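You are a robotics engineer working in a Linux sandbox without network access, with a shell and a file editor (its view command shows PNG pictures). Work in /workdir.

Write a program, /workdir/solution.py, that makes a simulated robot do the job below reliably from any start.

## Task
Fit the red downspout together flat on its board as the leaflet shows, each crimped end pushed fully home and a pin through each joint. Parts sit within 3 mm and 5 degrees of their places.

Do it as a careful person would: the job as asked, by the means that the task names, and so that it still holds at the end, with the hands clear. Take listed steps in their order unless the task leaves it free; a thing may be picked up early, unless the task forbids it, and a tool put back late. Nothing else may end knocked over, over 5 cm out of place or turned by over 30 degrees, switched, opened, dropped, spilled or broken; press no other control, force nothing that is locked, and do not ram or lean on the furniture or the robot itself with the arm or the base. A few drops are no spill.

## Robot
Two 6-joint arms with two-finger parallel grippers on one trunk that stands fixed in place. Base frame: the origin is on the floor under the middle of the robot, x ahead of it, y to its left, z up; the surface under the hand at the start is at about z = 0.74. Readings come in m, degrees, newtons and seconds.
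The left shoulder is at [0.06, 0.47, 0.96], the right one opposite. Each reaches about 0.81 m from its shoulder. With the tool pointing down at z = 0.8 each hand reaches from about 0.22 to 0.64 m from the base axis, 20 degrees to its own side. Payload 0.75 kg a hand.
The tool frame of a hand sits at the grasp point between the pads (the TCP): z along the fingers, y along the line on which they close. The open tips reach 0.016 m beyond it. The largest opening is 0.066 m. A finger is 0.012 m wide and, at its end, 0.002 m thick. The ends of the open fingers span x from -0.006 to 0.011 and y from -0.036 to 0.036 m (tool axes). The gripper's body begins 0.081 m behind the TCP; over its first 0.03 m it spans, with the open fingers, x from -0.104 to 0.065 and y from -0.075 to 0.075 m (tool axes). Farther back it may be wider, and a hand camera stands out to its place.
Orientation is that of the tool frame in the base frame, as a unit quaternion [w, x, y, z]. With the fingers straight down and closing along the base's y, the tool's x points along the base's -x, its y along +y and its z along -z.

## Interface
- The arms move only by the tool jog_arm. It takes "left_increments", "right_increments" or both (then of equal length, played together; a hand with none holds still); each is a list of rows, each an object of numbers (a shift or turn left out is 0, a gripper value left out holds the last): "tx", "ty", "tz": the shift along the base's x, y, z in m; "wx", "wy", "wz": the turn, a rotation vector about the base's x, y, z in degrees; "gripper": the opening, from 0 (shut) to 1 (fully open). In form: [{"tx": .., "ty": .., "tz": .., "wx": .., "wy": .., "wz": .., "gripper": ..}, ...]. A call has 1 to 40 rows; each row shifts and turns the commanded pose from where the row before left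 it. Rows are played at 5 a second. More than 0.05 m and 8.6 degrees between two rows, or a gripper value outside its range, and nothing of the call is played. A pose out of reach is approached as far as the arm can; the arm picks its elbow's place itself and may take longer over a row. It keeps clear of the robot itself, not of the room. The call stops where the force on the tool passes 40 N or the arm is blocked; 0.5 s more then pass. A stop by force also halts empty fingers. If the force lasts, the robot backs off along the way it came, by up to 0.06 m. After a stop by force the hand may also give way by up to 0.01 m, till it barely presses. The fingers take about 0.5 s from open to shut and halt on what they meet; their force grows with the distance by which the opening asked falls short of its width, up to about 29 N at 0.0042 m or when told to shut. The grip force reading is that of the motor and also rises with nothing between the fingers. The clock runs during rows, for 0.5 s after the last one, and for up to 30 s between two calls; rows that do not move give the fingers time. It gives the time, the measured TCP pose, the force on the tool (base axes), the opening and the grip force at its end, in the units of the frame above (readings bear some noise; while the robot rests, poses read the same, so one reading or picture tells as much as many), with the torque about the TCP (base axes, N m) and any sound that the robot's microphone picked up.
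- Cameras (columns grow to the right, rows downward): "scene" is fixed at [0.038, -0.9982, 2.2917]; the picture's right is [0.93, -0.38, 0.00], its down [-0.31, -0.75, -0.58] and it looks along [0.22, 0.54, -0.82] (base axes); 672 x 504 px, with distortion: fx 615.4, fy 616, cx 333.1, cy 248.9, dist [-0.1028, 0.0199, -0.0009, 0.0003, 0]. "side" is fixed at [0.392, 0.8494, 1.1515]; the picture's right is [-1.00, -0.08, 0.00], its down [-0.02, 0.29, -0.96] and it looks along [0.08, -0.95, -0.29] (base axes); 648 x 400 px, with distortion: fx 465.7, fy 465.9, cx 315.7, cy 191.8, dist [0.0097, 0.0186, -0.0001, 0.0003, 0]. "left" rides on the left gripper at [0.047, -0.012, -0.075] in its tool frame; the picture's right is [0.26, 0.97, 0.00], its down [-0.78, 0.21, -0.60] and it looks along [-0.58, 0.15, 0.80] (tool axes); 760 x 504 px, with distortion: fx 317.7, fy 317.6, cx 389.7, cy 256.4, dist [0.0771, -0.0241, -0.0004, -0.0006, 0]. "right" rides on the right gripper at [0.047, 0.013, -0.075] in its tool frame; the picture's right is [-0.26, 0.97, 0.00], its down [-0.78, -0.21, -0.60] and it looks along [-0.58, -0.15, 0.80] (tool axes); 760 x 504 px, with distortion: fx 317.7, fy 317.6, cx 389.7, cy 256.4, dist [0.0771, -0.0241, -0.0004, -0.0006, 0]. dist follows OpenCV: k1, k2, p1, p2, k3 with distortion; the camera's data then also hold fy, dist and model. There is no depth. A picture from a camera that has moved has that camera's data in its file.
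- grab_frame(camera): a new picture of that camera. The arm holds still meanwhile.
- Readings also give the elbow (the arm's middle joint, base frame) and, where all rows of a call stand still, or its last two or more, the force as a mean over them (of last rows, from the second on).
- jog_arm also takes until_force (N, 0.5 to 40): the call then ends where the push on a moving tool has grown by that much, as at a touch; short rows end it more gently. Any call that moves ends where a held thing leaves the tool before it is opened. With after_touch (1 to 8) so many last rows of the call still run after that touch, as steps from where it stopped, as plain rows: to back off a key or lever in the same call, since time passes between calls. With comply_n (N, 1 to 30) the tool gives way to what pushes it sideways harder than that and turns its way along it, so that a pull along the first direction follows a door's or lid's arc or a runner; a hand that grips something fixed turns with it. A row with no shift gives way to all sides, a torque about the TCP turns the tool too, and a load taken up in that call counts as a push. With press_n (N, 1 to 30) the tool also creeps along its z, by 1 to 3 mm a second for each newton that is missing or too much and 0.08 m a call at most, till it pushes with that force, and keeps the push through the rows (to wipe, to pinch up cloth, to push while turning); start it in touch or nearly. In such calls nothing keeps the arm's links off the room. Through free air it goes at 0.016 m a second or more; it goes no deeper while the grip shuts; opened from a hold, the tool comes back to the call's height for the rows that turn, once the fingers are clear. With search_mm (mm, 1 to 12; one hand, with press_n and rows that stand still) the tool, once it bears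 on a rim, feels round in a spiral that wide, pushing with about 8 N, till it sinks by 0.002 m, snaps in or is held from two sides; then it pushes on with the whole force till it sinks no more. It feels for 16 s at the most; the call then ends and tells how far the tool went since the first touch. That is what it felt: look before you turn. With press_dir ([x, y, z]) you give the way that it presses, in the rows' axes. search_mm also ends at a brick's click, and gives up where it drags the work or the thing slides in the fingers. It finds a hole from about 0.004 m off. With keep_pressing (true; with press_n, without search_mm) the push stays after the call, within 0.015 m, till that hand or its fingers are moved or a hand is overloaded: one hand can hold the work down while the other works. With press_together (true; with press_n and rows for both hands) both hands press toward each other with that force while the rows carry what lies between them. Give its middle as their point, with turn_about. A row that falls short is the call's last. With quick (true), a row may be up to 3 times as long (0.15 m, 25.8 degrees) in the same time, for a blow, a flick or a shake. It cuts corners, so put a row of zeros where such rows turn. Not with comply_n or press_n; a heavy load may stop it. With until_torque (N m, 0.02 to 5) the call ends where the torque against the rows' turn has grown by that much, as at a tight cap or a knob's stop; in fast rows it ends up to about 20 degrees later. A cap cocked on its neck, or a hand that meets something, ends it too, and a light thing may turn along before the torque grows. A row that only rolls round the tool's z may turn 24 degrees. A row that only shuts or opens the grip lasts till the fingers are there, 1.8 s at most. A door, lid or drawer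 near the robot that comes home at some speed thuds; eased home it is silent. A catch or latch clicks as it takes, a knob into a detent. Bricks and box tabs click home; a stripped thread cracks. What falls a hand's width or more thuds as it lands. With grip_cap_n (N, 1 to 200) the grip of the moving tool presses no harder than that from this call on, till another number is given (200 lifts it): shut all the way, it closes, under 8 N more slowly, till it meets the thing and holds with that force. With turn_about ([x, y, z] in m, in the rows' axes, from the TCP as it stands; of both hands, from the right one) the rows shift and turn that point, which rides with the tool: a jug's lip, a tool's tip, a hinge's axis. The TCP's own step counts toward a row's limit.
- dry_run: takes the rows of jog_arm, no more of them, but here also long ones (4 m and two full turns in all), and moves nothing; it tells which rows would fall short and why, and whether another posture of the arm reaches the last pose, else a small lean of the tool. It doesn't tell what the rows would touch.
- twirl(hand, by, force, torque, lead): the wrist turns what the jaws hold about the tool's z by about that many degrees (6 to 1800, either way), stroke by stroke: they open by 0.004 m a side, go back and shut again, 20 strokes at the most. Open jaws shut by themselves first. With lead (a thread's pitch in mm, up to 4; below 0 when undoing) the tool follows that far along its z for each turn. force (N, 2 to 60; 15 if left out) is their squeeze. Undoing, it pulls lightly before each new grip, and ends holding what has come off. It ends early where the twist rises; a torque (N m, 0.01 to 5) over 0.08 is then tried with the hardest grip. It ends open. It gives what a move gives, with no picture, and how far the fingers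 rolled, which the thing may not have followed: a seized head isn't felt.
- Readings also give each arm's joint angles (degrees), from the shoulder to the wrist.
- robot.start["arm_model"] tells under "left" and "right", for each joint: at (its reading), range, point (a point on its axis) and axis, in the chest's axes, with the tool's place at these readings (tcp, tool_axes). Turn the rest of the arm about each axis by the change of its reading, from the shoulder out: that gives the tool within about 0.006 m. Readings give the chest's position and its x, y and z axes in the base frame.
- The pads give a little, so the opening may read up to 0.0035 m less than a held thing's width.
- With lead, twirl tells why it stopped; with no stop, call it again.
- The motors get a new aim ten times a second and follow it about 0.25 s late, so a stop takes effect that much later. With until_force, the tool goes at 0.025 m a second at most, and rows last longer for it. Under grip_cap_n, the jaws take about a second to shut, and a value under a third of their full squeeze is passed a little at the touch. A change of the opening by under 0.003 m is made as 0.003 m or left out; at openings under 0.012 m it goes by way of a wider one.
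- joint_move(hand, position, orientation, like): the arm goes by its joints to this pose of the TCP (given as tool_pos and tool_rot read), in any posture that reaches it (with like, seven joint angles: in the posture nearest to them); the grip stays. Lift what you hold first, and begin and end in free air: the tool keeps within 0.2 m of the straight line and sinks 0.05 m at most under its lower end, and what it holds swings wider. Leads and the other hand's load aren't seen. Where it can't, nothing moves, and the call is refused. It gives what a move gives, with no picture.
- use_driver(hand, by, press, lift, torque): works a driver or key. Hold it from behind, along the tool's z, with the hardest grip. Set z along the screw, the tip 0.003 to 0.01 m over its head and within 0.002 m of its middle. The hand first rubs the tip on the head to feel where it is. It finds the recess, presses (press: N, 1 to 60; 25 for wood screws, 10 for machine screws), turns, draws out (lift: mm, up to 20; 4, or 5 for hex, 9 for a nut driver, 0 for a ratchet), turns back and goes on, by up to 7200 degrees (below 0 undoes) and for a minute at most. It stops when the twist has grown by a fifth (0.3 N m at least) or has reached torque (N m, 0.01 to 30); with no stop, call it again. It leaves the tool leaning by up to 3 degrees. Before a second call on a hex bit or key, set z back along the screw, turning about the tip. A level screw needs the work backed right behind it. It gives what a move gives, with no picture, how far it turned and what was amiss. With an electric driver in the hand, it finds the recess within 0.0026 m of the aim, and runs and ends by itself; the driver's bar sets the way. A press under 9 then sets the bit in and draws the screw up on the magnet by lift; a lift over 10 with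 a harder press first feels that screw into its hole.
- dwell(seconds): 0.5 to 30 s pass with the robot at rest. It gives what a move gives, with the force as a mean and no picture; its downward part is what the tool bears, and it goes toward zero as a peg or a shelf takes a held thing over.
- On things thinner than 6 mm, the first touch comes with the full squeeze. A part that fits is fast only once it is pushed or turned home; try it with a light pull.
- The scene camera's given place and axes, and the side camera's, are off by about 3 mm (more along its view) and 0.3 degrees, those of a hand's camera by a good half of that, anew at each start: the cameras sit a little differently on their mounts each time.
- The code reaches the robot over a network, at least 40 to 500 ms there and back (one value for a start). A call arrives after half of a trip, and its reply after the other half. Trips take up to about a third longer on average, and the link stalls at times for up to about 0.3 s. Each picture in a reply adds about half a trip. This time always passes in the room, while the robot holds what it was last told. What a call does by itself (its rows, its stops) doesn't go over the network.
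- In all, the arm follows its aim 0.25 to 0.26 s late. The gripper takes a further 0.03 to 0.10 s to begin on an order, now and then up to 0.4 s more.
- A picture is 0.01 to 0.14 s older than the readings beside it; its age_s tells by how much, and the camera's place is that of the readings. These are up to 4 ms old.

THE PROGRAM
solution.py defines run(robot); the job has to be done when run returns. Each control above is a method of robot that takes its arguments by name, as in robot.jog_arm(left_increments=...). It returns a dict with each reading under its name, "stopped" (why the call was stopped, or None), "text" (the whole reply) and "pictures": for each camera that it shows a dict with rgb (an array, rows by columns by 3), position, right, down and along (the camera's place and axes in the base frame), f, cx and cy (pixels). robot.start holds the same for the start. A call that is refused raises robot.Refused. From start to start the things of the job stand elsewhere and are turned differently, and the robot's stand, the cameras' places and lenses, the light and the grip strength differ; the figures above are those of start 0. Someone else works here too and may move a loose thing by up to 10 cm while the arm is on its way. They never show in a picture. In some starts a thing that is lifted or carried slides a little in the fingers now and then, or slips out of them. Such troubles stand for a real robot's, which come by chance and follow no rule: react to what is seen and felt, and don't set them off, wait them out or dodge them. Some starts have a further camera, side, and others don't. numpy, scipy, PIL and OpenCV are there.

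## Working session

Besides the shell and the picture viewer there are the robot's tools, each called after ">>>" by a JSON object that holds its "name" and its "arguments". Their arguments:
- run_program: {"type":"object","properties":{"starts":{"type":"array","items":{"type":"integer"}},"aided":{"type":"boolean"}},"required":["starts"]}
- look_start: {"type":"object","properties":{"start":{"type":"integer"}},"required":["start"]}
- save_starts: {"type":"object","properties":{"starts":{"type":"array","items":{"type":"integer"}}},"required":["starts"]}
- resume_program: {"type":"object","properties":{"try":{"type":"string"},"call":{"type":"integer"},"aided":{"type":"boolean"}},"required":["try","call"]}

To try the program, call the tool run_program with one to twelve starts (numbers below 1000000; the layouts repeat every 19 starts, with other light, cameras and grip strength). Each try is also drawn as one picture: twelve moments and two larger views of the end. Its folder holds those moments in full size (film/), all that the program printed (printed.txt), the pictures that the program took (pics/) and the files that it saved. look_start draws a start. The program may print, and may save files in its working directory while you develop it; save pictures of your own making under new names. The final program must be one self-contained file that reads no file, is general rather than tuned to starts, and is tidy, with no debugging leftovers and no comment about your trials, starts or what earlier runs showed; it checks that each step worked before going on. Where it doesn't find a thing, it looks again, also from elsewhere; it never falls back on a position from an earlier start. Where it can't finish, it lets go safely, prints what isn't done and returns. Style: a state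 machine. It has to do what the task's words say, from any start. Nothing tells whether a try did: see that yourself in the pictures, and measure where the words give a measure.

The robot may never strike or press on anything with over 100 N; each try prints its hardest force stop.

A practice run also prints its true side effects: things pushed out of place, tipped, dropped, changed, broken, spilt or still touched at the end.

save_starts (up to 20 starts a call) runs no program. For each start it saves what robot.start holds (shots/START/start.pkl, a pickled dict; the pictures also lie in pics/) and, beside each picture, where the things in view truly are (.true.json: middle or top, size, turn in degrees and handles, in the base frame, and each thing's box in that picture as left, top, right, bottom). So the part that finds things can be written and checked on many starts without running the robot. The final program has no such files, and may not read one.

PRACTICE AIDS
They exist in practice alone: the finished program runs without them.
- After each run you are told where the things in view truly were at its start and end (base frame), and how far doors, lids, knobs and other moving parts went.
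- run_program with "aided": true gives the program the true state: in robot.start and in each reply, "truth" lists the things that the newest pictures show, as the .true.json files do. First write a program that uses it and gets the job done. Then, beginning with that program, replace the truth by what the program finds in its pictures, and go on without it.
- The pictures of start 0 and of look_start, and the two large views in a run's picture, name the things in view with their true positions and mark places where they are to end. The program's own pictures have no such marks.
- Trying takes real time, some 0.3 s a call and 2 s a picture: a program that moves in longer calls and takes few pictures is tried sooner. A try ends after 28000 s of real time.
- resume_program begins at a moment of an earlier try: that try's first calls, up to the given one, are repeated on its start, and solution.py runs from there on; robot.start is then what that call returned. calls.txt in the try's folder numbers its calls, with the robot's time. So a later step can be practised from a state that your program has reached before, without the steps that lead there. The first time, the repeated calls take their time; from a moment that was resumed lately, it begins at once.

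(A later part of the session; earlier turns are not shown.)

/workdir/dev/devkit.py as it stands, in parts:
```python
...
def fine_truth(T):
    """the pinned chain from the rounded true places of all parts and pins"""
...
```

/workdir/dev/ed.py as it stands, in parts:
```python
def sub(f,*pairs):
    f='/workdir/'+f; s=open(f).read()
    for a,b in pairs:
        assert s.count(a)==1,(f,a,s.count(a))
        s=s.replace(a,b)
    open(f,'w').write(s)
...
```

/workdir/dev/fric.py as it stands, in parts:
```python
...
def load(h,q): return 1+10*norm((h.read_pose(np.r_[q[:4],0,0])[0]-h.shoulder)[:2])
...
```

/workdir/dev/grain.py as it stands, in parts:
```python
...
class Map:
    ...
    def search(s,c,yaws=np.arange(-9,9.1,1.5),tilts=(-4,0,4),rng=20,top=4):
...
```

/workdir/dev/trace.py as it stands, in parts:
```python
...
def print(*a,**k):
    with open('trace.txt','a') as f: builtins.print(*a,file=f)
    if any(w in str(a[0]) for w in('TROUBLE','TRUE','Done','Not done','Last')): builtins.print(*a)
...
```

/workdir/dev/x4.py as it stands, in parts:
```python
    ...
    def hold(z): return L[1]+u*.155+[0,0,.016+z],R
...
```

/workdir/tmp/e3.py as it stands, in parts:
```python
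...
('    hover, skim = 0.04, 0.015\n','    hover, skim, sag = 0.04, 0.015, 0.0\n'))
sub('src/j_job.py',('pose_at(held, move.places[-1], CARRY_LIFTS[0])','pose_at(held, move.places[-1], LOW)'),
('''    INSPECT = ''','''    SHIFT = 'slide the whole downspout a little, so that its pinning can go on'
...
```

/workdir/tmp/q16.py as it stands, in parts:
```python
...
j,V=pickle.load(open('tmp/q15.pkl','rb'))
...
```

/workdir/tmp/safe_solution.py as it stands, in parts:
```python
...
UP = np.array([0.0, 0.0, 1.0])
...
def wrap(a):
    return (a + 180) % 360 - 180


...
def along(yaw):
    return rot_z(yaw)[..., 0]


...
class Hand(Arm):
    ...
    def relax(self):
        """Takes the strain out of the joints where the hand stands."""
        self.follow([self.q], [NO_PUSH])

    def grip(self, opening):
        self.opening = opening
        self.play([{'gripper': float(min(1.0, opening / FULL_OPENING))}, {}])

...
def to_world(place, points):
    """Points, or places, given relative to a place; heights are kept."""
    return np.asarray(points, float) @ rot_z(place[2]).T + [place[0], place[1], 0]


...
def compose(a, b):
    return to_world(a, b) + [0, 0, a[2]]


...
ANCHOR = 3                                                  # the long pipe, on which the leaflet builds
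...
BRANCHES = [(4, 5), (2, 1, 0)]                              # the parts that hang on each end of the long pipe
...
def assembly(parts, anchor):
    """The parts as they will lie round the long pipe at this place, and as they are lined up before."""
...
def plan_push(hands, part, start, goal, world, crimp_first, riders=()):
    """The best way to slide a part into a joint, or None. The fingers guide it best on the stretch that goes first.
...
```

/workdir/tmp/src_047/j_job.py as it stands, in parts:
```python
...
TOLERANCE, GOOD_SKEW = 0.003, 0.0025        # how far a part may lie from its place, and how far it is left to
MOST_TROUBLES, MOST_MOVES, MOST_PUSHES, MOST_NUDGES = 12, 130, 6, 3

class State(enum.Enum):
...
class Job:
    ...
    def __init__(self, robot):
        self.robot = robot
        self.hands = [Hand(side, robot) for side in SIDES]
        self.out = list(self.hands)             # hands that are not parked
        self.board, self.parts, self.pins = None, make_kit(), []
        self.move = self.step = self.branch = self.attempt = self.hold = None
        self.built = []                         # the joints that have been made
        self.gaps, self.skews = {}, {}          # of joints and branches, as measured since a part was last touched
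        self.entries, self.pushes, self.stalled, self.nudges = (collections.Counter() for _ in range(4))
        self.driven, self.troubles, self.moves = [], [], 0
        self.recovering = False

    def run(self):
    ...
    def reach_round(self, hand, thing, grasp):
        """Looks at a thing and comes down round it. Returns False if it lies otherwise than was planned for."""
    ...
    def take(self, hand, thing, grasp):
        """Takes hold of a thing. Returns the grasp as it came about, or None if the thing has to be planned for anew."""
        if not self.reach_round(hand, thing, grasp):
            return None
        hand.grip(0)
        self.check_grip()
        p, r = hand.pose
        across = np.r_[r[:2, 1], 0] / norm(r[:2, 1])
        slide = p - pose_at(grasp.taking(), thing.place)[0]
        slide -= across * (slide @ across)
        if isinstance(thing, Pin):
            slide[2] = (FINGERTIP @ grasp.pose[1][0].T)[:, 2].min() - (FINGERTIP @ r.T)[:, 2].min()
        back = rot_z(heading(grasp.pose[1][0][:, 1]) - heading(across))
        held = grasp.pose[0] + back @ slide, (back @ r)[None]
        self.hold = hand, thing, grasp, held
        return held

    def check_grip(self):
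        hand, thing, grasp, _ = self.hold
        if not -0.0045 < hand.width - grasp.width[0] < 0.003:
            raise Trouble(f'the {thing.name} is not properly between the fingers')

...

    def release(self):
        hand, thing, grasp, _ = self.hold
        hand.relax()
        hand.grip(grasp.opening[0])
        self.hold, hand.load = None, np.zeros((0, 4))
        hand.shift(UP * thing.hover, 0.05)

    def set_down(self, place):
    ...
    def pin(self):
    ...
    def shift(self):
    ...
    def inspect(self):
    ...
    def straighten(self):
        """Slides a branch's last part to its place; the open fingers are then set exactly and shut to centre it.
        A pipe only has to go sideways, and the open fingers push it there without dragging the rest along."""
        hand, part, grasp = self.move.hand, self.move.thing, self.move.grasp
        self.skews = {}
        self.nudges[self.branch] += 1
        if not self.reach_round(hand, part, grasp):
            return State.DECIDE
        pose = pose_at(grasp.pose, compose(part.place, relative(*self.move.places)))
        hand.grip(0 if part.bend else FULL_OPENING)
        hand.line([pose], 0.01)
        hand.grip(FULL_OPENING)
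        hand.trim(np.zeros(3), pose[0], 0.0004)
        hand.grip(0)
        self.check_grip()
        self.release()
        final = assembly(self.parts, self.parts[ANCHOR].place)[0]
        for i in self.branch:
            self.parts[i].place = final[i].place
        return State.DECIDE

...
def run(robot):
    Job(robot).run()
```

```bash
cd /workdir && cat src/e_kit.py; sed -n 1,72p src/g_plan.py; sed -n 120,236p src/g_plan.py
```

```text
# ---------------------------------------------------------------- the kit
# What lies flat has a place: x, y and yaw. A part's place is that of its mouth, looking down the pipe.

BOARD_HALF = np.array([0.18, 0.45])
RACK_PLACE, RACK_HALF, RACK_HEIGHT = np.array([-0.1442, -0.0544, 0.0]), np.array([0.015, 0.106]), 0.018
HALF_WIDTH, HALF_HEIGHT, CORNER = 0.0285, 0.04, 0.012       # the pipes' section
TOP_Z = BOARD_Z + 2 * HALF_HEIGHT
CRIMP, CRIMP_STEP, CRIMP_TAPER = 0.028, 0.0011, 0.0026
BEND_START, BEND_RADIUS, BEND_ANGLE = 0.0346, 0.0615, 75.0
BEND_END = BEND_START + np.radians(BEND_ANGLE) * BEND_RADIUS
HOLE_INSET, HOLE_RADIUS, HOLE_Z = 0.015, 0.00275, TOP_Z - 0.0015
PIN_RADIUS, PIN_BODY, PIN_SHANK, PIN_BUTTON = 0.0065, 0.022, 0.015, 0.005
PIN_Z, BUTTON_Z = BOARD_Z + PIN_RADIUS, TOP_Z + PIN_BODY + PIN_BUTTON      # of a lying pin's axis and a standing pin's top


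def to_world(place, points):
    """Points, or places, given relative to a place; heights are kept."""
    return np.asarray(points, float) @ rot_z(place[2]).T + [place[0], place[1], 0]


def to_local(place, points):
    return (np.asarray(points, float) - [place[0], place[1], 0]) @ rot_z(place[2])


def compose(a, b):
    return to_world(a, b) + [0, 0, a[2]]


def relative(a, b):
    """Place b as seen from place a."""
    return np.r_[to_local(a, b)[:2], wrap(b[2] - a[2])]


def invert(a):
    return relative(a, np.zeros(3))


def box_distance(a, b):
    """Signed distance to a corner, from the signed distances to its two faces."""
    return np.hypot(np.maximum(a, 0), np.maximum(b, 0)) + np.minimum(np.maximum(a, b), 0)


class Thing:
    """Something that lies on the board. A grasp is a pose of the tool relative to its place."""

    def at(self, place):
        twin = copy.copy(self)
        twin.place = place
        return twin


class Part(Thing):
    """A pipe or an elbow: length runs from the mouth to the crimp's shoulder, bend is 1 to the left."""

    hover, skim = 0.06, 0.045           # how far over its grasp the open hand looks at it, and just clears it
    sag = 0.026                         # how far it may come to hang down if it slides in the fingers

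    def __init__(self, name, length, bend=0):
        self.name, self.length, self.bend = name, length, bend
        self.place, self.pinned = None, False
        self.reach = (length + CRIMP) / 2 + HALF_WIDTH
        self.middle = np.r_[self.points([0], 0).mean(0)[:2], 0]
        self.hull = np.concatenate([self.points([-0.016, 0.016], BOARD_Z), self.points([-HALF_WIDTH, 0, HALF_WIDTH], BOARD_Z + CORNER)])

    def station(self, s):
        """Place of the middle line at s from the mouth."""
        if not self.bend or s < BEND_START:
            return np.array([s, 0.0, 0.0])
        a = min((s - BEND_START) / BEND_RADIUS, np.radians(BEND_ANGLE))
        arc = [BEND_START + BEND_RADIUS * np.sin(a), self.bend * BEND_RADIUS * (1 - np.cos(a)), self.bend * np.degrees(a)]
        return compose(arc, [max(0.0, s - BEND_END), 0, 0])

    def distance(self, points, place=None):
        """Signed distance of points from the part's hull."""
        p = to_local(self.place if place is None else place, points)
        s, n = p[..., 0], p[..., 1]
        if self.bend:
            x, y = s - BEND_START, BEND_RADIUS - n * self.bend
            a = np.arctan2(x, y)
            a = np.clip(np.where(a < -2.5, np.pi, a), 0, np.radians(BEND_ANGLE))
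            s = BEND_START + BEND_RADIUS * a + x * np.cos(a) - y * np.sin(a)
            n = BEND_RADIUS - x * np.sin(a) - y * np.cos(a)
        beyond = s - self.length
        slim = CORNER + CRIMP_STEP * np.clip(beyond / 0.002, 0, 1) + CRIMP_TAPER * np.clip(beyond / CRIMP, 0, 1)
        height = np.abs(p[..., 2] - BOARD_Z - HALF_HEIGHT)
        section = box_distance(np.abs(n) - HALF_WIDTH + slim, height - HALF_HEIGHT + slim) - CORNER
        return box_distance(section, np.maximum(-s, beyond - CRIMP))

    def points(self, offsets, z, step=0.012, inset=0.0):
        """Points in the part's own axes on lines along it."""
        end = self.length + CRIMP - inset
        stations = [self.station(s) for s in np.linspace(inset, end, 2 + int(end / step))]
        return np.concatenate([to_world(st, [[0, n, z] for n in offsets]) for st in stations])

    def hole(self, place=None):
        return to_world(self.place if place is None else place, [HOLE_INSET, 0, HOLE_Z])

    def button(self):
        """The top of a pin that stands upright in the hole."""
        return np.r_[self.hole()[:2], BUTTON_Z]

    def pin_distance(self, points):
        """Distance of points from a pin that stands in the hole."""
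        off = points - self.hole()
        return box_distance(norm(off[..., :2]) - PIN_RADIUS, np.abs(off[..., 2] - 0.015) - 0.015)


class Pin(Thing):
    """A lying pin. Its place is the middle of its body, looking towards the tip."""

    name, pinned = 'pin', False
    hover, skim, sag = 0.04, 0.015, 0.0
    reach, middle = PIN_BODY / 2 + PIN_SHANK, np.zeros(3)
    hull = np.array([[x, y, BOARD_Z] for x in (-0.011, 0, 0.011) for y in (-PIN_RADIUS, PIN_RADIUS)]
                    + [[x, 0, PIN_Z] for x in (-0.016, 0.018, 0.026)])

    def __init__(self, place):
        self.place = place

    def distance(self, points, place=None):
        p = to_local(self.place if place is None else place, points)
        x, r = p[..., 0], np.hypot(p[..., 1], p[..., 2] - PIN_Z)
        metal = box_distance(np.maximum(-x - PIN_BUTTON, x - PIN_SHANK) - PIN_BODY / 2, r - 0.0025)
        return np.minimum(box_distance(np.abs(x) - PIN_BODY / 2, r - PIN_RADIUS), metal)


def make_kit():
    """The parts in the way that water runs through them."""
    elbow = BEND_END + 0.022
    return [Part('top elbow', elbow, 1), Part('short pipe', 0.07), Part('second elbow', elbow, -1),
            Part('long pipe', 0.17), Part('bottom elbow', elbow, -1), Part('medium pipe', 0.11)]


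# ---------------------------------------------------------------- what is where

ANCHOR = 3                                                  # the long pipe, on which the leaflet builds
STEPS = [(2, 3), (1, 2), (0, 1), (4, 3), (5, 4)]            # the leaflet's order: a part, and the one it is fitted to
PIN_ORDER = [4, 3, 2, 1, 5]                                 # parts whose mouths take a pin, the far ones first
BRANCHES = [(4, 5), (2, 1, 0)]                              # the parts that hang on each end of the long pipe
LINE_UP = CRIMP + 0.012                                     # how far from home a part is set down before it is pushed in
ENTERED = CRIMP - 0.005                                     # under this gap a crimp is in its mouth


class World:
    """The board and the things on it."""

    def __init__(self, board, things):
        self.board, self.things = board, list(things)

    def without(self, *gone):
        return World(self.board, [t for t in self.things if t not in gone])

    def plus(self, *more):
        return World(self.board, self.things + list(more))

    def clearance(self, points):
        """How far points stay from the things, from the rack and from the clutter round the board."""
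        p = to_local(self.board, points)
        beside = (np.abs(p[..., :2] - RACK_PLACE[:2]) - RACK_HALF).max(-1)
        d = box_distance(beside, p[..., 2] - BOARD_Z - RACK_HEIGHT)
        inside = np.minimum(BOARD_HALF[0] - p[..., 0], BOARD_HALF[1] - np.abs(p[..., 1]))
        d = np.minimum(d, np.minimum(box_distance(inside + 0.03, p[..., 2] - BOARD_Z - 0.06), BOARD_HALF[0] + 0.1 - p[..., 0]))
        for thing in self.things:
            near = norm(points[..., :2] - to_world(thing.place, thing.middle)[:2]) < thing.reach + 0.07
            near &= points[..., 2] < TOP_Z + 0.1
            if near.any():
                d[near] = np.minimum(d[near], thing.distance(points[near]))
                if thing.pinned:
                    d[near] = np.minimum(d[near], thing.pin_distance(points[near]))
        return d

    def room(self, thing, places, lift=0.0):
        """How far a thing stays from all others at each of some places."""
        places = np.atleast_2d(places)
        points = thing.hull @ rot_z(-places[:, 2]) + np.c_[places[:, :2], np.full(len(places), lift)][:, None]
        return self.clearance(points).min(1)

    def holds(self, thing, place):
        """How far a thing lies inside the board's edge."""
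        return on_board(self.board, to_world(place, thing.hull)).min()


def home(parts, moving, fixed, gap=0.0, offset=0.0, kink=0.0, place=None):
    """Where a part lies when it is fitted to its neighbour (at place, if given), or with a gap, an offset and a kink."""
    place, joint = parts[fixed].place if place is None else place, np.array([gap, offset, kink])
    if moving < fixed:
        return compose(compose(place, invert(joint)), invert(parts[moving].station(parts[moving].length)))
    return compose(compose(place, parts[fixed].station(parts[fixed].length)), joint)


def seam(parts, moving, fixed):
    """How the mouth of a joint stands to the shoulder of its crimp: gap, offset and kink."""
    crimp, mouth = parts[min(moving, fixed)], parts[max(moving, fixed)]
    return relative(compose(crimp.place, crimp.station(crimp.length)), mouth.place)


def assembly(parts, anchor):
    """The parts as they will lie round the long pipe at this place, and as they are lined up before."""
    places, lined_up = {ANCHOR: anchor}, []
    for moving, fixed in STEPS:
        places[moving] = home(parts, moving, fixed, place=places[fixed])
        lined_up.append(parts[moving].at(home(parts, moving, fixed, LINE_UP, place=places[fixed])))
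    return [part.at(places[i]) for i, part in enumerate(parts)], lined_up


    spread = np.outer(np.r_[side, np.zeros(len(shape) - len(side))], [0, 0.5, 0])
    centres = shape[:, :3] + np.asarray(opening)[..., None, None] * spread
    return pose[0][..., None, :] + centres @ np.swapaxes(pose[1], -1, -2), shape[:, 3], len(fingers)


def hand_room(hand, pose, opening, world):
    """How far the hand stays from everything, in each of some poses; only the fingers may touch the board."""
    points, radii, fingers = hand_shape(hand, pose, opening)
    over_board = (points[..., fingers:, 2] - radii[fingers:]).min(-1) - BOARD_Z
    return np.minimum((world.clearance(points) - radii).min(-1), over_board)


def platform_room(hand, q, opening):
    """How far the hand stays from the robot's own platform, as the robot reckons it."""
    points, radii, _ = hand_shape(hand, hand.read_pose(q), opening)
    return (box_distance(points[..., 0] - PLATFORM_FRONT, points[..., 2] - PLATFORM_TOP) - radii).min(-1)


def pose_cost(hand, poses, opening, world):
    """For rows of poses that the hand passes in turn: a cost that grows near limits and things, infinite if it cannot."""
    q = hand.joints(poses)
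    leeway = np.where(np.abs(np.diff(q, axis=1)).max((1, 2), initial=0) < 40, hand.leeway(q).min(1), -1)
    room = np.full(len(q), -1.0)
    good = leeway > 0
    opening = np.broadcast_to(opening, len(q))[good, None]
    room[good] = np.minimum(hand_room(hand, (poses[0][good], poses[1][good]), opening, world),
                            platform_room(hand, q[good], opening)).min(1, initial=1)
    failures = sum((np.abs(q - failed).max(2) < 6).any(1) for failed in hand.shunned)
    return np.where(room > 0, 1.5 * np.exp(-np.abs(leeway) / 3) + 2 * np.exp(-np.abs(room) / 0.005) + 3 * failures, np.inf)


def tool_poses(grasp, places, lifts):
    """The tool's poses for each of some grasps (rows) of a thing at some places and lifts (columns)."""
    places, lifts = np.broadcast_arrays(np.atleast_2d(places), np.reshape(lifts, (-1, 1)))
    turn = rot_z(places[:, 2])
    return apply(turn, grasp[0][:, None]) + np.c_[places[:, :2], lifts[:, 0]], turn @ grasp[1][:, None]


class Grasps:
    """The ways in which a hand can hold a thing, with their costs. A twist is by how much the fingers turn it as they shut."""

    def __init__(self, position, rotation, cost, lean, twist, width, opening):
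        self.pose = position, rotation
        self.cost, self.lean, self.twist, self.width, self.opening = np.broadcast_arrays(cost, lean, twist, width, opening)

    def columns(self):
        return (*self.pose, self.cost, self.lean, self.twist, self.width, self.opening)

    def __getitem__(self, pick):
        return Grasps(*(column[pick] for column in self.columns()))

    def __add__(self, more):
        return Grasps(*map(np.concatenate, zip(self.columns(), more.columns())))

    def taking(self):
        """The tool's poses before the fingers shut."""
        turn = rot_z(self.twist)
        return apply(turn, self.pose[0]), turn @ self.pose[1]


def part_grasps(hand, part):
    """Across the straight stretches, the tool leaning along the pipe."""
    stretch = [0.012, 0.022, BEND_END + 0.011] if part.bend else np.linspace(0.014, part.length - 0.014, int(part.length / 0.02))
    s, lean, roll, z = combinations(stretch, [0, -12, 12, -25, 25, -35, 35, -45, 45, -53, 53, -61, 61], [0, 180], [0.056, 0.063])
    stations = np.array([part.station(a) for a in s])
    pose = np.c_[stations[:, :2], BOARD_Z + z], attitude(stations[:, 2], lean, roll)
    cost = norm(stations[:, :2] - part.middle[:2]) * 12 + np.abs(lean) / 60 + (z - 0.056) * 60
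    points, radii, fingers = hand_shape(hand, pose, 2 * HALF_WIDTH)
    d = part.distance(points, np.zeros(3))
    fits = (d[:, :fingers].min(1) > -0.0008) & ((d - radii)[:, fingers:].min(1) > 0)
    return Grasps(*pose, cost, lean, 0, 2 * HALF_WIDTH, FULL_OPENING)[fits]


def body_grasps(leans, rolls, tilts, twists, plays):
    """Across a pin's body with a fingertip on the board, the tool leaning along the pin and tilted to its side."""
    lean, roll, tilt, twist, play = combinations(leans, rolls, tilts, twists, plays)
    r = rot(0, tilt) @ attitude(0, lean, roll)
    corners = FINGERTIP @ np.swapaxes(r, 1, 2)
    lowest = corners[np.arange(len(r)), corners[..., 2].argmin(1)]
    ahead = np.where(lean == 0, lowest[:, 0] - corners[..., 0].mean(1), -0.002 * np.sign(lean)) - 0.002 * (lean > 0)
    height = BOARD_Z + np.abs(np.sin(np.radians(tilt))) * 0.0095
    position = np.c_[ahead, (PIN_Z - height) * np.tan(np.radians(tilt)), height] - lowest
    cost = np.abs(lean) / 80 + np.abs(tilt) / 10 + np.abs(twist) / 16 + (PIN_PLAY - play) * 120
    width = 2 * PIN_RADIUS
    return Grasps(position, r, cost, lean, twist, width, width + play)[play > 0.006 + np.abs(twist) * 0.0002]


def end_grasps(leans, rolls, twists, plays):
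    """From a pin's button to its tip, the tool leaning across the pin."""
    lean, roll, twist, play = combinations(leans, rolls, twists, plays)
    r = attitude(90, lean, roll)
    corners = FINGERTIP @ np.swapaxes(r, 1, 2)
    slant, middle = np.radians(lean), corners.mean(1)
    ahead = (PIN_RADIUS - middle[:, 2] + corners[..., 2].min(1)) * np.tan(slant)
    position = np.c_[0 * lean + (PIN_SHANK - PIN_BUTTON) / 2, ahead - middle[:, 1], BOARD_Z - corners[..., 2].min(1)]
    length = PIN_BUTTON + PIN_BODY + PIN_SHANK
    cost = 0.9 + np.abs(lean) / 80 + np.abs(twist) / 10 + (PIN_PLAY - play) * 120
    return Grasps(position, r, cost, lean, twist, length, length + play)


PIN_LEANS = [0, -12, 12, -25, 25, -37, 37, -48, 48]
PIN_GRASPS = (body_grasps(PIN_LEANS, [0, 180], [0, -10, 10, -20, 20], [0, -14, 14, -28, 28], [PIN_PLAY, 0.009])
              + end_grasps(PIN_LEANS, [0, 180], [0, -8, 8], [PIN_PLAY, 0.009]))
DRIVING_GRASPS = body_grasps([35, 30, 42], [180], [0], [0, -10, 10], [PIN_PLAY])     # the tip stands out on the camera's side
DRIVING_GRASPS.cost = np.abs(DRIVING_GRASPS.lean - 35) / 15 + np.abs(DRIVING_GRASPS.twist) / 12


def grasps_of(hand, thing):
    return PIN_GRASPS if isinstance(thing, Pin) else part_grasps(hand, thing)


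def reach_cost(hand, thing, place, grasps, world, taking=True):
    """What it costs to come down round a thing at a place with the open hand, for each grasp."""
    poses = tool_poses(grasps.taking() if taking else grasps.pose, place, np.array([0, 0.5, 1]) * thing.hover)
    return pose_cost(hand, poses, grasps.opening, world)
```

```bash
cd /workdir && cat dev/ed.py && python - <<'E'
import sys; sys.path.insert(0,'dev')
from ed import sub
sub('src/j_job.py',
("""        self.skews = {}
        self.nudges[self.branch] += 1
        if not self.reach_round(hand, part, grasp):
            return State.DECIDE
""","""        if not self.reach_round(hand, part, grasp):
            return State.DECIDE
        self.skews = {}
        self.nudges[self.branch] += 1
"""),
("""        hand.grip(0)
        self.check_grip()
        self.release()
        final =""","""        hand.grip(0)
        self.check_grip()
        self.let_go()
        final ="""),
("""    def release(self):
        hand, thing, grasp, _ = self.hold
        hand.relax()
        hand.grip(grasp.opening[0])
        self.hold, hand.load = None, np.zeros((0, 4))
        hand.shift(UP * thing.hover, 0.05)
""","""    def let_go(self):
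        hand, thing, grasp, _ = self.hold
        hand.grip(grasp.opening[0])
        self.hold, hand.load = None, np.zeros((0, 4))
        hand.shift(UP * thing.hover, 0.05)

    def release(self):
        \"\"\"Lets go after a push, first taking the strain out of the arm so that the hand does not jump.\"\"\"
        self.hold[0].relax()
        self.let_go()
"""),
("12, 130, 6, 3","12, 130, 6, 5"))
E
cat > tmp/hook_215.py <<'E'
def EXPERIMENT(j,robot):
    L={n:(k,kw) for n,k,kw,r in pickle.load(open('/workdir/runs/047_start215/log.pkl','rb'))}
    def tr(tag):
        robot.grab_frame(camera='scene')
        print('TRUE',tag,[(t['name'].replace('red ','')[:6],*t['centre'],t['yaw'],t['tilt']) for t in robot.truth if 'medium' in t['name']],[t['tilt'] for t in robot.truth if 'sheet pin' in t['name']])
    tr(651)
    for n in range(652,656):
        k,kw=L[n]; r=getattr(robot,k)(**kw); print('TRUE pos',r['right_tool_pos']); tr(n)
    j.run(State.DECIDE)
    robot.grab_frame(camera='scene')
E
bash dev/mk.sh "STOP_AT=12" "RESUME=('047_start215',655)" "$(cat tmp/hook_215.py)"; ls runs/047_start215/job65*.pkl
```

```text
def sub(f,*pairs):
    f='/workdir/'+f; s=open(f).read()
    for a,b in pairs:
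        assert s.count(a)==1,(f,a,s.count(a))
        s=s.replace(a,b)
    open(f,'w').write(s)
def between(f,a,b,new):
    f='/workdir/'+f; s=open(f).read(); assert s.count(a)==1,(a,s.count(a)); i=s.index(a); j=s.index(b,i) if b else len(s)
    open(f,'w').write(s[:i]+new+s[j:])
runs/047_start215/job655.pkl
```

>>> {"name": "resume_program", "arguments": {"try": "047_start215", "call": 651, "aided": true}}

```text
start 215: the program ran to its end; ended at 1830 s after 143 calls; force stops 0; side effects: none; picture: runs/048_start215/film.png
truly, at the start (base frame, m): red elbow middle [0.389, 0.452, 0.792], turned -165.0 degrees; short red pipe middle [0.45, 0.02, 0.792], turned -168.0 degrees; red elbow middle [0.581, 0.454, 0.792], turned -15.0 degrees; long red pipe middle [0.632, 0.072, 0.792], turned -90.0 degrees; red elbow middle [0.596, -0.249, 0.792], turned -90.0 degrees; medium red pipe middle [0.394, -0.237, 0.792], turned -23.0 degrees; sheet pin middle [0.408, 0.199, 0.758], turned -104.0 degrees; sheet pin middle [0.568, 0.003, 0.759], turned 136.0 degrees; sheet pin middle [0.572, -0.027, 0.758], turned 44.0 degrees; sheet pin middle [0.431, 0.263, 0.758], turned -109.0 degrees; sheet pin middle [0.491, 0.129, 0.758], turned 152.0 degrees; downspout kit board middle [0.497, 0.111, 0.755], turned -90.0 degrees
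truly, at the end (base frame, m): red elbow middle [0.484, 0.321, 0.792], turned -93.0 degrees; short red pipe middle [0.561, 0.27, 0.792], turned -18.0 degrees; red elbow middle [0.632, 0.21, 0.792], turned -18.0 degrees; long red pipe middle [0.65, 0.071, 0.792], turned -93.0 degrees; red elbow middle [0.608, -0.064, 0.792], turned -93.0 degrees; medium red pipe middle [0.508, -0.112, 0.792], turned -167.0 degrees; sheet pin middle [0.654, 0.155, 0.838], turned 51.0 degrees; sheet pin middle [0.528, 0.28, 0.838], turned 107.0 degrees; sheet pin middle [0.561, -0.1, 0.838], turned 24.0 degrees; sheet pin middle [0.646, -0.016, 0.838], turned 48.0 degrees; sheet pin middle [0.594, 0.259, 0.838], turned 18.0 degrees
TRUE 651 [('medium', 0.498, -0.11, 0.792, -167.0, 0)] [0, 0, 0, 0, 0]
TRUE pos [0.493, -0.109, 0.8076]
TRUE 652 [('medium', 0.5, -0.111, 0.794, -165.0, 1)] [2, 0, 4, 19, 14]
TRUE pos [0.4936, -0.1087, 0.8097]
TRUE 653 [('medium', 0.5, -0.111, 0.796, -165.0, 3)] [5, 3, 5, 2, 19]
TRUE pos [0.4949, -0.1078, 0.8096]
TRUE 654 [('medium', 0.503, -0.113, 0.797, -164.0, 4)] [0, 0, 3, 5, 0]
TRUE pos [0.4953, -0.1072, 0.8708]
TRUE 655 [('medium', 0.506, -0.116, 0.797, -163.0, 4)] [10, 3, 2, 3, 5]
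Done: all five joints are pushed home and pinned; the parts lie within 1.9 mm of their places.
```

```bash
cd /workdir && cut -c1-330 runs/048_start215/trace.txt; diff tmp/src_047/j_job.py src/j_job.py
```

```text
TRUE 651 [('medium', 0.498, -0.11, 0.792, -167.0, 0)] [0, 0, 0, 0, 0]
TRUE pos [0.493, -0.109, 0.8076]
TRUE 652 [('medium', 0.5, -0.111, 0.794, -165.0, 1)] [2, 0, 4, 19, 14]
TRUE pos [0.4936, -0.1087, 0.8097]
TRUE 653 [('medium', 0.5, -0.111, 0.796, -165.0, 3)] [5, 3, 5, 2, 19]
TRUE pos [0.4949, -0.1078, 0.8096]
TRUE 654 [('medium', 0.503, -0.113, 0.797, -164.0, 4)] [0, 0, 3, 5, 0]
TRUE pos [0.4953, -0.1072, 0.8708]
TRUE 655 [('medium', 0.506, -0.116, 0.797, -163.0, 4)] [10, 3, 2, 3, 5]
664 [56s] INSPECT 
     seen 670 C[-2.4  0.4  1.8] moved[-0.2  0.5  0. ] M[-1.2  0.9 -0.2] moved[-0.2  0.1 -0.1]
     seen 675 L[-3.5  1.6 -0.1] moved[-0.2  0.2 -0.1]
     seen 683 A[-3.7 -0.   3.9] moved[ 0.3  0.4 -0.2] S[-9.7  0.2  0. ] moved[ 0.4  0.3 -0.2] B[-0.3 -0.4  0.6] moved[-0.   0.1 -0.2]
     standing [[1, 1, 1, 1, 1], [1, 1, 1, 1], [1, 1, 1, 1], [1, 1, 1, 1], [1, 1, 1]]
     tops C[0.2 0.3] L[-0.  -0.4] A[ 0.1 -0.1] S[-0.1  0.2] M[-0.2 -0.1] gaps 0.7 1.0 0.4 -0.3 1.8 moved B[0.6 0.5 0.1] S[10.4  0.1 -1. ] A[ 2.6 -3.7 -3.5] L[2.8 0.1 0.4] C[ 0.6 -0.1 -1.8] M[ 0.  -0.2  0.1]
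     skew 2.7 2.2 A[-0.1  0.6  0.1] S[-1.   0.9 -0.4] B[-2.1  0.5  1.3] C[-0.4  0.5 -0.4] M[-2.5  0.8 -0.5] L [  0.6432   0.1801 268.9159] kinks [-0.1  0.5 -1.7 -0.4 -0.1]
     true         A[ 0.1  0.3 -0.2] S[-0.5  0.9  0.5] B[-1.4  0.3  0.7] C[-0.6 -0.1 -0.5] M[-1.3  0.8 -0.4] L [  0.6517   0.1704 -91.7481] kinks [ 0.2 -0.7 -0.2 -0.5  0.1] tilts [0, 0, 0, 0, 0]
684 [145s] STRAIGHTEN M right lean0 tw0 tilt0 w57/66 lift0.0 cost0.1 [  0.569  -0.088 193.429]->[  0.571  -0.088 193.916]
     seen 687 M[-1.9  0.5 -0.2] moved[-0.7 -0.  -0.1]
       nudge o-2.6/1.7/z1.9/-0.7 o-2.5/1.9/z2.0/-0.7 o0.8/0.3/z3.2/-0.3 o0.8/0.3/z3.2/-0.3 o-1.3/-0.5/z-0.5/-0.3 o0.5/0.3/z1.2/-0.3 o-1.2/-0.8/z-1.4/-0.3 o0.4/0.6/z-1.2/-0.3 o0.7/-0.0/z-0.4/-0.2 o0.4/0.3/z1.1/-0.3 o0.3/0.1/z1.3/-0.3 o-1.5/-0.2/z-0.4/-0.3 S-0.9/0.5/z0.8/-0.2 o0.1/0.7/z2.9/-0.2
705 [204s] INSPECT 
     seen 711 C[-0.9  2.4  0.4] moved[-0.1  0.   0. ] M[-2.4  0.6 -0.7] moved[ 0.1  0.1 -0. ]
     seen 716 L[-0.6  2.3 -0.3] moved[-0.1  0.1 -0. ]
     seen 724 A[1.9 0.2 0.9] moved[ 0.   0.1 -0. ] S[ 0.8  0.5 -0.2] moved[-0. -0. -0.] B[-0.6 -0.  -0.2] moved[-0.   0.1 -0.1]
     standing [[1, 1, 1, 1], [1, 1, 1, 1], [1, 1, 1, 1], [1, 1, 1, 1], [1, 1, 1]]
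     tops C[-0.  0.] L[ 0.1 -0.8] A[-0. -0.] S[0.  0.2] M[-0.   0.1] gaps 1.3 0.7 0.6 -0.0 0.3 moved B[0.2 2.  0.3] S[ 0.7  0.1 -0.8] A[-0.4 -0.7 -0.1] L[1.2 0.2 0.4] C[ 1.1 -0.9 -0.8] M[ 0.5 -0.2 -0. ]
     skew 1.9 3.0 A[-0.6  1.   0.8] S[-1.9  0.5 -0. ] B[-3.  0.  1.] C[-0.5  0.3 -0.4] M[-1.3  1.4 -0.8] L [  0.6442   0.1798 268.5798] kinks [-0.8  0.8 -1.  -0.4 -0.3]
     true         A[-0.5  0.2  0.2] S[-1.4  0.2  0.7] B[-2.5 -0.8  0.9] C[-0.4 -0.3 -0.3] M[-1.  -0.1 -0.1] L [  0.6523   0.1709 -91.938 ] kinks [-0.2 -0.5 -0.2 -0.3  0.2] tilts [0, 0, 0, 0, 0]
725 [277s] STRAIGHTEN B left lean0 tw0 tilt0 w57/66 lift0.0 cost2.1 [  0.432   0.393 269.601]->[  0.436   0.393 268.58 ]
     seen 727 B[-0.4 -1.7 -0.3] moved[-0.1 -3.3 -0.4]
       nudge
727 [287s] STRAIGHTEN B left lean12 tw0 tilt0 w57/66 lift0.0 cost1.5 [  0.428   0.393 269.223]->[  0.436   0.393 268.58 ]
     seen 729 B[-0.2 -1.6 -0.4] moved[ 0.2  0.1 -0.1]
       nudge o-4.9/-2.7/z0.7/0.6 S-4.8/-2.9/z0.8/0.4 S-1.2/-0.6/z0.8/-0.1 o-1.1/-0.0/z0.8/-0.3 o-0.3/-1.1/z-0.5/0.1 o2.1/0.1/z1.0/-0.1 o-0.8/0.4/z-1.7/-0.1 o-0.0/-0.3/z-0.8/-0.2 S-0.6/-0.0/z-0.8/-0.3 o1.1/0.0/z-0.4/0.1
743 [339s] INSPECT 
     seen 751 A[1.  0.3 0.1] moved[ 0.1 -0.   0. ] S[ 0.3 -0.3  0. ] moved[-0.  -0.1  0.1] B[ 0.4 -0.1 -0.2] moved[ 0.  -0.1  0. ]
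     seen 755 L[-0.8  4.  -0.2] moved[-0.1  0.2 -0.1]
     seen 762 C[ 0.8  2.8 -0.9] moved[ 0.1 -0.  -0. ] M[-1.9  0.3 -0.5] moved[-0.  0. -0.]
     standing [[1, 1, 1, 1], [1, 1, 1], [1, 1, 1, 1], [1, 1, 1, 1], [1, 1, 1]]
     tops C[-0.2  0. ] L[ 0.3 -1.2] A[-0.3  0. ] S[0.1 0.1] M[0.1 0.1] gaps 0.9 0.4 0.5 0.1 -0.0 moved B[0.2 0.9 0.2] S[-0.7 -0.1 -0.9] A[-0.2 -0.   1.2] L[ 0.6 -2.2 -0.3] C[ 0.3 -0.3  0.3] M[ 0.2 -0.  -0.1]
     skew 0.2 4.2 A[-1.4  0.2  1.8] S[-3.3 -1.4 -0.4] B[-4.  -1.3  0.6] C[-0.1 -0.1 -0. ] M[-0.1 -0.   0. ] L [  0.6456   0.1795 268.0262] kinks [-1.8  2.2 -1.  -0.   0.1]
     true         A[-0.2 -0.1  0.3] S[-0.6 -0.4  0.1] B[-1.5 -0.2  0.3] C[-0.4 -0.1 -0.1] M[-0.8 -0.3  0.2] L [  0.6536   0.1704 -92.2399] kinks [-0.3  0.2 -0.2 -0.1  0.3] tilts [0, 0, 0, 0, 0]
763 [404s] STRAIGHTEN B left lean0 tw0 tilt0 w57/66 lift0.0 cost2.1 [  0.435   0.393 268.603]->[  0.439   0.395 268.026]
     seen 766 B[ 0.3 -1.3 -0. ] moved[-0.4 -1.8 -0.1]
       nudge o-5.3/-2.9/z-0.7/0.5 S-4.5/-2.2/z-0.6/0.5 S-1.5/-0.8/z-0.8/0.0 o-1.5/-1.5/z-0.5/0.1 o0.1/0.0/z-0.1/-0.2 S-0.3/0.1/z0.1/-0.2 o-0.1/-0.5/z0.1/-0.1
776 [461s] INSPECT 
     seen 784 A[ 1.4 -0.7  0.4] moved[ 0.1 -0.   0. ] S[-0.3 -0.9 -0.1] moved[-0.   0.1 -0.1] B[ 0.8 -1.3  0.9] moved[ 0.  -0.   0.1]
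     seen 788 L[-1.   3.4 -0.8] moved[-0.1  0.5 -0.2]
     seen 795 C[-0.9  1.   0.5] moved[ 0.  -0.2  0. ] M[-1.8  0.6 -0.7] moved[-0. -0. -0.]
     standing [[1, 1, 1, 1], [1, 1, 1], [1, 1, 1, 1], [1, 1, 1, 1, 1, 1], [1, 1, 1]]
     tops C[-0.1 -0. ] L[-0.  -0.3] A[-0.  -0.1] S[-0.  0.] M[0.1 0.2] gaps 0.4 0.4 0.3 -1.2 -0.1 moved B[1.3 0.2 0. ] S[ 0.2 -0.3 -0. ] A[-0.4 -0.9  0.4] L[ 2.6 -0.5  1. ] C[ 0.5 -0.5 -0.3] M[ 0.5 -0.2 -0.1]
     skew 1.2 1.9 A[-0.4  0.3  0.5] S[-1.2  0.  -0.3] B[-1.9 -0.1  0.7] C[ 0.   1.2 -0. ] M[ 0.1  1.2 -0. ] L [  0.6462   0.1778 267.782 ] kinks [-0.5  0.8 -1.1 -0.  -0. ]
     true         A[ 0.  -0.   0.1] S[ 0.1 -0.3 -0.1] B[-0.2  0.1 -0.2] C[ 0.1 -0.5 -0.1] M[ 0.3 -1.1  0.7] L [  0.6549   0.1698 -92.7606] kinks [-0.1  0.2  0.1 -0.1  0.8] tilts [0, 0, 0, 0, 0]
796 [519s] LEAVE 
Done: all five joints are pushed home and pinned; the parts lie within 1.9 mm of their places.
16c16
< MOST_TROUBLES, MOST_MOVES, MOST_PUSHES, MOST_NUDGES = 12, 130, 6, 3
---
> MOST_TROUBLES, MOST_MOVES, MOST_PUSHES, MOST_NUDGES = 12, 130, 6, 5
248c248
<     def release(self):
---
>     def let_go(self):
250d249
<         hand.relax()
254a254,258
>     def release(self):
>         """Lets go after a push, first taking the strain out of the arm so that the hand does not jump."""
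>         self.hold[0].relax()
>         self.let_go()
> 
534,535d537
<         self.skews = {}
<         self.nudges[self.branch] += 1
537a540,541
>         self.skews = {}
>         self.nudges[self.branch] += 1
545c549
<         self.release()
---
>         self.let_go()
```

```bash
cd /workdir && python - <<'E'
import glob,re
for f in sorted(glob.glob('runs/04[3-8]_*/trace.txt')):
    L=open(f).read().split('\n'); out=[]
    for l in L:
        if 'STRAIGHTEN' in l: out.append('>'+l.split()[3])
        elif l.strip().startswith('true  '):
            b=re.search(r'B\[(.*?)\]',l).group(1).split(); m=re.search(r'M\[(.*?)\]',l).group(1).split(); t=re.search(r'tilts (.*)',l)
            n=lambda v:(float(v[0])**2+float(v[1])**2)**.5
            tl=max(eval(t.group(1)),default=0) if t else -1
            out.append('(B%.1f M%.1f%s)'%(n(b),n(m),' TILT%d'%tl if tl>2 else ''))
        elif l.strip().startswith('skew'):
            s=l.split(); out.append('[%s %s]'%(s[2],s[1]))
    if out: print(f.split('/')[1],' '.join(out))
E
grep -n "FULL_OPENING =" src/*.py; grep -n "def plan_push" -A40 src/h_moves.py
```

```text
043_start130 [12.7 8.0] (B5.4 M8.3) >M [13.1 1.5] (B5.2 M3.4) >B [3.2 2.9] (B3.8 M3.4) >M [2.1 3.0] (B2.0 M1.7) >M [1.8 4.3] (B1.8 M2.3)
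044_start130 [8.1 6.6] (B5.4 M8.3) >M [9.5 2.3] (B8.3 M1.8) >B [0.7 2.2] (B1.2 M1.5)
045_start154 [4.5 1.3] (B3.4 M2.0) >B [0.4 1.9] (B1.1 M2.0)
045_start157 [3.3 3.5] (B3.7 M2.7) >M [2.4 0.6] (B2.3 M1.2)
045_start159 [1.7 0.8] (B2.1 M1.7)
045_start160 [2.4 8.5] (B1.6 M9.0) >M [5.2 1.6] (B4.1 M1.3) >B [3.5 2.9] (B0.8 M1.3) >M [1.0 0.9] (B1.3 M0.9)
045_start161 [4.5 5.1] (B4.4 M4.4) >M [7.6 2.5] (B7.1 M2.4) >B [2.0 2.1] (B1.3 M2.1)
045_start162 [1.0 1.2] (B2.2 M1.0)
045_start163 [5.4 1.0] (B3.8 M1.6) >B [3.6 0.4] (B4.3 M1.8) >B [2.1 0.4] (B0.6 M1.3)
045_start166 [7.4 1.6] (B8.1 M0.7) >B [3.8 0.5] (B2.7 M0.9) >B [1.1 0.7] (B0.9 M0.7)
045_start170 [1.9 2.5] (B2.5 M2.3) >M [3.6 2.1] (B3.3 M1.7) >B [1.3 1.7] (B2.2 M2.2)
047_start201 [7.2 2.1] (B6.3 M2.7) >B [1.8 2.7] (B2.4 M2.7) >M [1.6 0.9] (B2.3 M1.5)
047_start203 [10.8 6.6] (B9.2 M7.8) >M [10.8 4.3] (B9.4 M4.6) >M [5.6 3.5] (B5.1 M2.3) >M [4.2 3.3] (B5.5 M1.7) >B [3.0 2.0] (B2.4 M2.4) >B [1.5 1.9] (B1.1 M2.3)
047_start205 [1.7 2.1] (B3.2 M2.2)
047_start210 [7.8 2.7] (B8.0 M1.4) >M [7.8 1.0] (B6.5 M1.5) >B [2.1 0.8] (B2.3 M1.6)
047_start211 [5.5 7.2] (B4.2 M4.5) >M [3.7 1.7] (B4.2 M2.0) >B [1.2 1.8] (B1.2 M2.4)
047_start212 [5.2 2.1] (B2.5 M3.3) >B [2.1 3.5] (B1.9 M2.7) >M [1.1 15.0] (B1.3 M1.6 TILT25) >M [1.1 2.4] (B1.2 M2.0)
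047_start213 [3.2 2.1] (B4.6 M1.7) >B [3.5 3.3] (B4.3 M1.6) >M [2.7 1.8] (B3.1 M2.0) >B [0.8 1.8] (B0.9 M1.6)
047_start214 [1.6 1.2] (B2.7 M0.3)
047_start215 [5.8 2.7] (B6.0 M2.6) >M [4.8 4.1] (B2.8 M3.2) >M [7.9 15.6] (B5.2 M3.1 TILT28) >M [8.1 15.6] (B5.2 M3.1 TILT28) >B [1.6 5.1] (B1.2 M6.1 TILT4)
047_start216 [0.8 2.1] (B1.0 M1.1)
048_start215 [2.2 2.7] (B1.4 M1.5) >M [3.0 1.9] (B2.6 M1.0) >B >B [4.2 0.2] (B1.5 M0.9) >B [1.9 1.2] (B0.2 M1.1)
src/b_arm.py:7:FULL_OPENING = 0.066
74:def plan_push(hands, part, start, goal, world, crimp_first, riders=()):
75-    """The best way to slide a part into a joint, or None. The fingers guide it best on the stretch that goes first.
76-    Riders are the parts that hang on it and go along."""
77-    world, best = world.without(part), None
78-    leading = along(part.station(part.length * crimp_first)[2])
79-    for hand in hands:
80-        grasps = part_grasps(hand, part)
81-        cost = grasps.cost + 4 * np.abs(grasps.pose[1][..., 1] @ leading)
82-        cost += reach_cost(hand, part, start, grasps, world) + reach_cost(hand, part, goal, grasps, world.without(*riders))
83-        if cost.min() < (best.cost if best else np.inf):
84-            best = Carry(hand, part, grasps[[cost.argmin()]], np.array([start, goal]), 0.0, cost.min())
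85-    return best
86-
87-
88-def free_places(thing, world, reserved, yaw):
89-    """Places where a thing can be put aside, clear of the reserved things too; those near it and near the yaw first."""
90-    x, y, turn = combinations(np.arange(-0.14, 0.13, 0.025), np.arange(-0.4, 0.41, 0.025), np.arange(0, 360, 20))
91-    middles = to_world(world.board, np.c_[x, y, turn])
92-    places = middles - np.c_[apply(rot_z(turn), thing.middle)[:, :2], 0 * turn]
93-    far = norm(middles[:, :2] - to_world(thing.place, thing.middle)[:2])
94-    places = places[np.argsort(far + np.abs(wrap(turn - yaw)) * 0.0005)]
95-    world = world.without(thing).plus(*reserved)
96-    tight = []
97-    for some in np.array_split(places, 40):
98-        room = world.room(thing, some)
99-        tight += [place for place in some[(room > 0.014) & (room <= 0.028)]]
100-        yield from (place for place in some[room > 0.028] if world.holds(thing, place) > 0.015)
101-    yield from (place for place in tight if world.holds(thing, place) > 0.005)
102-
103-
104-def plan_aside(hands, thing, world, reserved, suits, yaw=None, tries=250):
105-    """A move of a thing to a free place that suits, or None."""
106-    taking, best, left = {}, None, tries
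107-    for place in free_places(thing, world, reserved, thing.place[2] if yaw is None else yaw):
108-        if len(taking) == len(hands) and not any(len(cost) for _, cost in taking.values()) or left <= 0:
109-            break
110-        left -= 0.1
111-        worth = suits(place)
112-        if np.isfinite(worth):
113-            move = plan_carry(hands, thing, place, world, taking)
114-            left -= 1
```

```bash
cd /workdir && python - <<'E'
import sys; sys.path.insert(0,'dev')
from ed import sub
sub('src/j_job.py',
("""        hand.grip(0)
        self.check_grip()
        self.let_go()
        final =""","""        hand.grip(grasp.width[0])
        self.let_go()
        final ="""),
("""the open fingers are then set exactly and shut to centre it.
        A pipe only has to go sideways, and the open fingers push it there without dragging the rest along.""",
"""the open fingers are then set exactly and closed to its width,
        which centres it without straining its pin. A pipe only has to go sideways, and the open fingers push it there."""))
E
cat > tmp/hook_215.py <<'E'
def EXPERIMENT(j,robot):
    L={n:(k,kw) for n,k,kw,r in pickle.load(open('/workdir/runs/047_start215/log.pkl','rb'))}
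    def tr(tag):
        robot.grab_frame(camera='scene')
        k=fine_truth(robot.truth); fin=assembly(k,k[3].place)[0]
        o=[(np.r_[(to_world(k[i].place,k[i].middle)-to_world(fin[i].place,k[i].middle))[:2]*1e3,wrap(k[i].place[2]-fin[i].place[2])]).round(1) for i in (0,5)]
        print('   t',tag,'B',o[0],'M',o[1],[(t['centre'][2],t['tilt']) for t in robot.truth if 'medium' in t['name']],[t['tilt'] for t in robot.truth if 'sheet pin' in t['name']])
    tr(651)
    r=robot.jog_arm(right_increments=[{'gripper':.057/.066},{}]); print('w',r['right_width'],r['right_gripper_force']); tr('light')
    for n in (654,653,655):
        k,kw=L[n]; r=getattr(robot,k)(**kw); tr(n)
    full=[False]
    for h in j.hands:
        def grip(o,h=h,old=h.grip):
            old(0 if full[0] and o<.06 else o); r=robot.last
            if o<.06: tr('shut %.4f %.1fN'%(h.width,r[h.side+'_gripper_force']))
        h.grip=grip
    def nudge(branch,off):
        for _ in range(3):
            last=j.parts[branch[-1]]; goal=compose(assembly(j.parts,j.parts[ANCHOR].place)[0][branch[-1]].place,off)
            j.move=plan_push(j.hands,last,last.place,goal,j.world,branch[-1]<ANCHOR,[j.parts[i] for i in branch[:-1]]); j.branch=branch
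            n=j.nudges[branch]; j.straighten()
            if j.nudges[branch]>n: break
        last.place=goal; tr('after %s full=%s %s'%(branch,full[0],off))
    j.inspect()
    for f in (False,True):
        full[0]=f
        for off in ([0,.003,1.5],[0,0,0],[0,-.003,-1.5],[0,0,0],[0,.002,2],[0,0,0]): nudge(BRANCHES[0],np.array(off))
    full[0]=False; j.inspect()
    for off in ([0,0,0],[.004,.003,2],[0,0,0],[-.003,-.004,-2],[0,0,0]): nudge(BRANCHES[1],np.array(off))
    j.nudges.clear(); j.skews={}
    j.run(State.DECIDE)
    robot.grab_frame(camera='scene')
E
bash dev/mk.sh "STOP_AT=12" "RESUME=('047_start215',655)" "$(cat tmp/hook_215.py)"
```

```text
(no output)
```

>>> {"name": "resume_program", "arguments": {"try": "047_start215", "call": 651, "aided": true}}

```text
start 215: the program crashed; ended at 2119 s after 329 calls; force stops 0; side effects: spout top is still touched; picture: runs/049_start215/film.png
truly, at the start (base frame, m): red elbow middle [0.389, 0.452, 0.792], turned -165.0 degrees; short red pipe middle [0.45, 0.02, 0.792], turned -168.0 degrees; red elbow middle [0.581, 0.454, 0.792], turned -15.0 degrees; long red pipe middle [0.632, 0.072, 0.792], turned -90.0 degrees; red elbow middle [0.596, -0.249, 0.792], turned -90.0 degrees; medium red pipe middle [0.394, -0.237, 0.792], turned -23.0 degrees; sheet pin middle [0.408, 0.199, 0.758], turned -104.0 degrees; sheet pin middle [0.568, 0.003, 0.759], turned 136.0 degrees; sheet pin middle [0.572, -0.027, 0.758], turned 44.0 degrees; sheet pin middle [0.431, 0.263, 0.758], turned -109.0 degrees; sheet pin middle [0.491, 0.129, 0.758], turned 152.0 degrees; downspout kit board middle [0.497, 0.111, 0.755], turned -90.0 degrees
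truly, at the end (base frame, m): red elbow middle [0.485, 0.322, 0.792], turned -95.0 degrees; short red pipe middle [0.56, 0.268, 0.792], turned -20.0 degrees; red elbow middle [0.633, 0.206, 0.792], turned -17.0 degrees; long red pipe middle [0.648, 0.066, 0.792], turned -95.0 degrees; red elbow middle [0.599, -0.067, 0.792], turned -96.0 degrees; medium red pipe middle [0.495, -0.109, 0.792], turned -171.0 degrees; sheet pin middle [0.656, 0.15, 0.838], turned 97.0 degrees; sheet pin middle [0.528, 0.28, 0.838], turned 65.0 degrees; sheet pin middle [0.549, -0.1, 0.838], turned 44.0 degrees; sheet pin middle [0.64, -0.02, 0.838], turned 92.0 degrees; sheet pin middle [0.596, 0.252, 0.84], turned 34.0 degrees; downspout kit board middle [0.497, 0.111, 0.755], turned -90.0 degrees; downspout leaflet middle [0.917, 0.21, 0.873], turned -75.0 degrees
Traceback (most recent call last):
  File "solution.py", line 2235, in run
    try: main(robot)
         ~~~~^^^^^^^
  File "solution.py", line 2368, in main
    if EXPERIMENT: return EXPERIMENT(j,robot)
                          ~~~~~~~~~~^^^^^^^^^
  File "solution.py", line 2410, in EXPERIMENT
    for off in ([0,0,0],[.004,.003,2],[0,0,0],[-.003,-.004,-2],[0,0,0]): nudge(BRANCHES[1],np.array(off))
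                                                                         ~~~~~^^^^^^^^^^^^^^^^^^^^^^^^^^^
  File "solution.py", line 2402, in nudge
    n=j.nudges[branch]; j.straighten()
                        ~~~~~~~~~~~~^^
  File "solution.py", line 2320, in straighten
    try: return Job.straighten(s)
                ~~~~~~~~~~~~~~^^^
  File "solution.py", line 2134, in straighten
    hand.grip(grasp.width[0])
    ~~~~~~~~~^^^^^^^^^^^^^^^^
  File "solution.py", line 2395, in grip
    old(0 if full[0] and o<.06 else o); r=robot.last
    ~~~^^^^^^^^^^^^^^^^^^^^^^^^^^^^^^^
  File "solution.py", line 492, in grip
    self.play([{'gripper': float(min(1.0, opening / FULL_OPENING))}, {}])
    ~~~~~~~~~^^^^^^^^^^^^^^^^^^^^^^^^^^^^^^^^^^^^^^^^^^^^^^^^^^^^^^^^^^^^
  File "solution.py", line 2315, in pl
    old(r)
    ~~~^^^
  File "solution.py", line 402, in play
    raise Trouble(f'the {self.side} hand was stopped: {reply["stopped"]}')
<run_path>.Trouble: the left hand was stopped: stopped in row 2 (left hand): the held thing left the tool; the commanded pose is now the measured one
```

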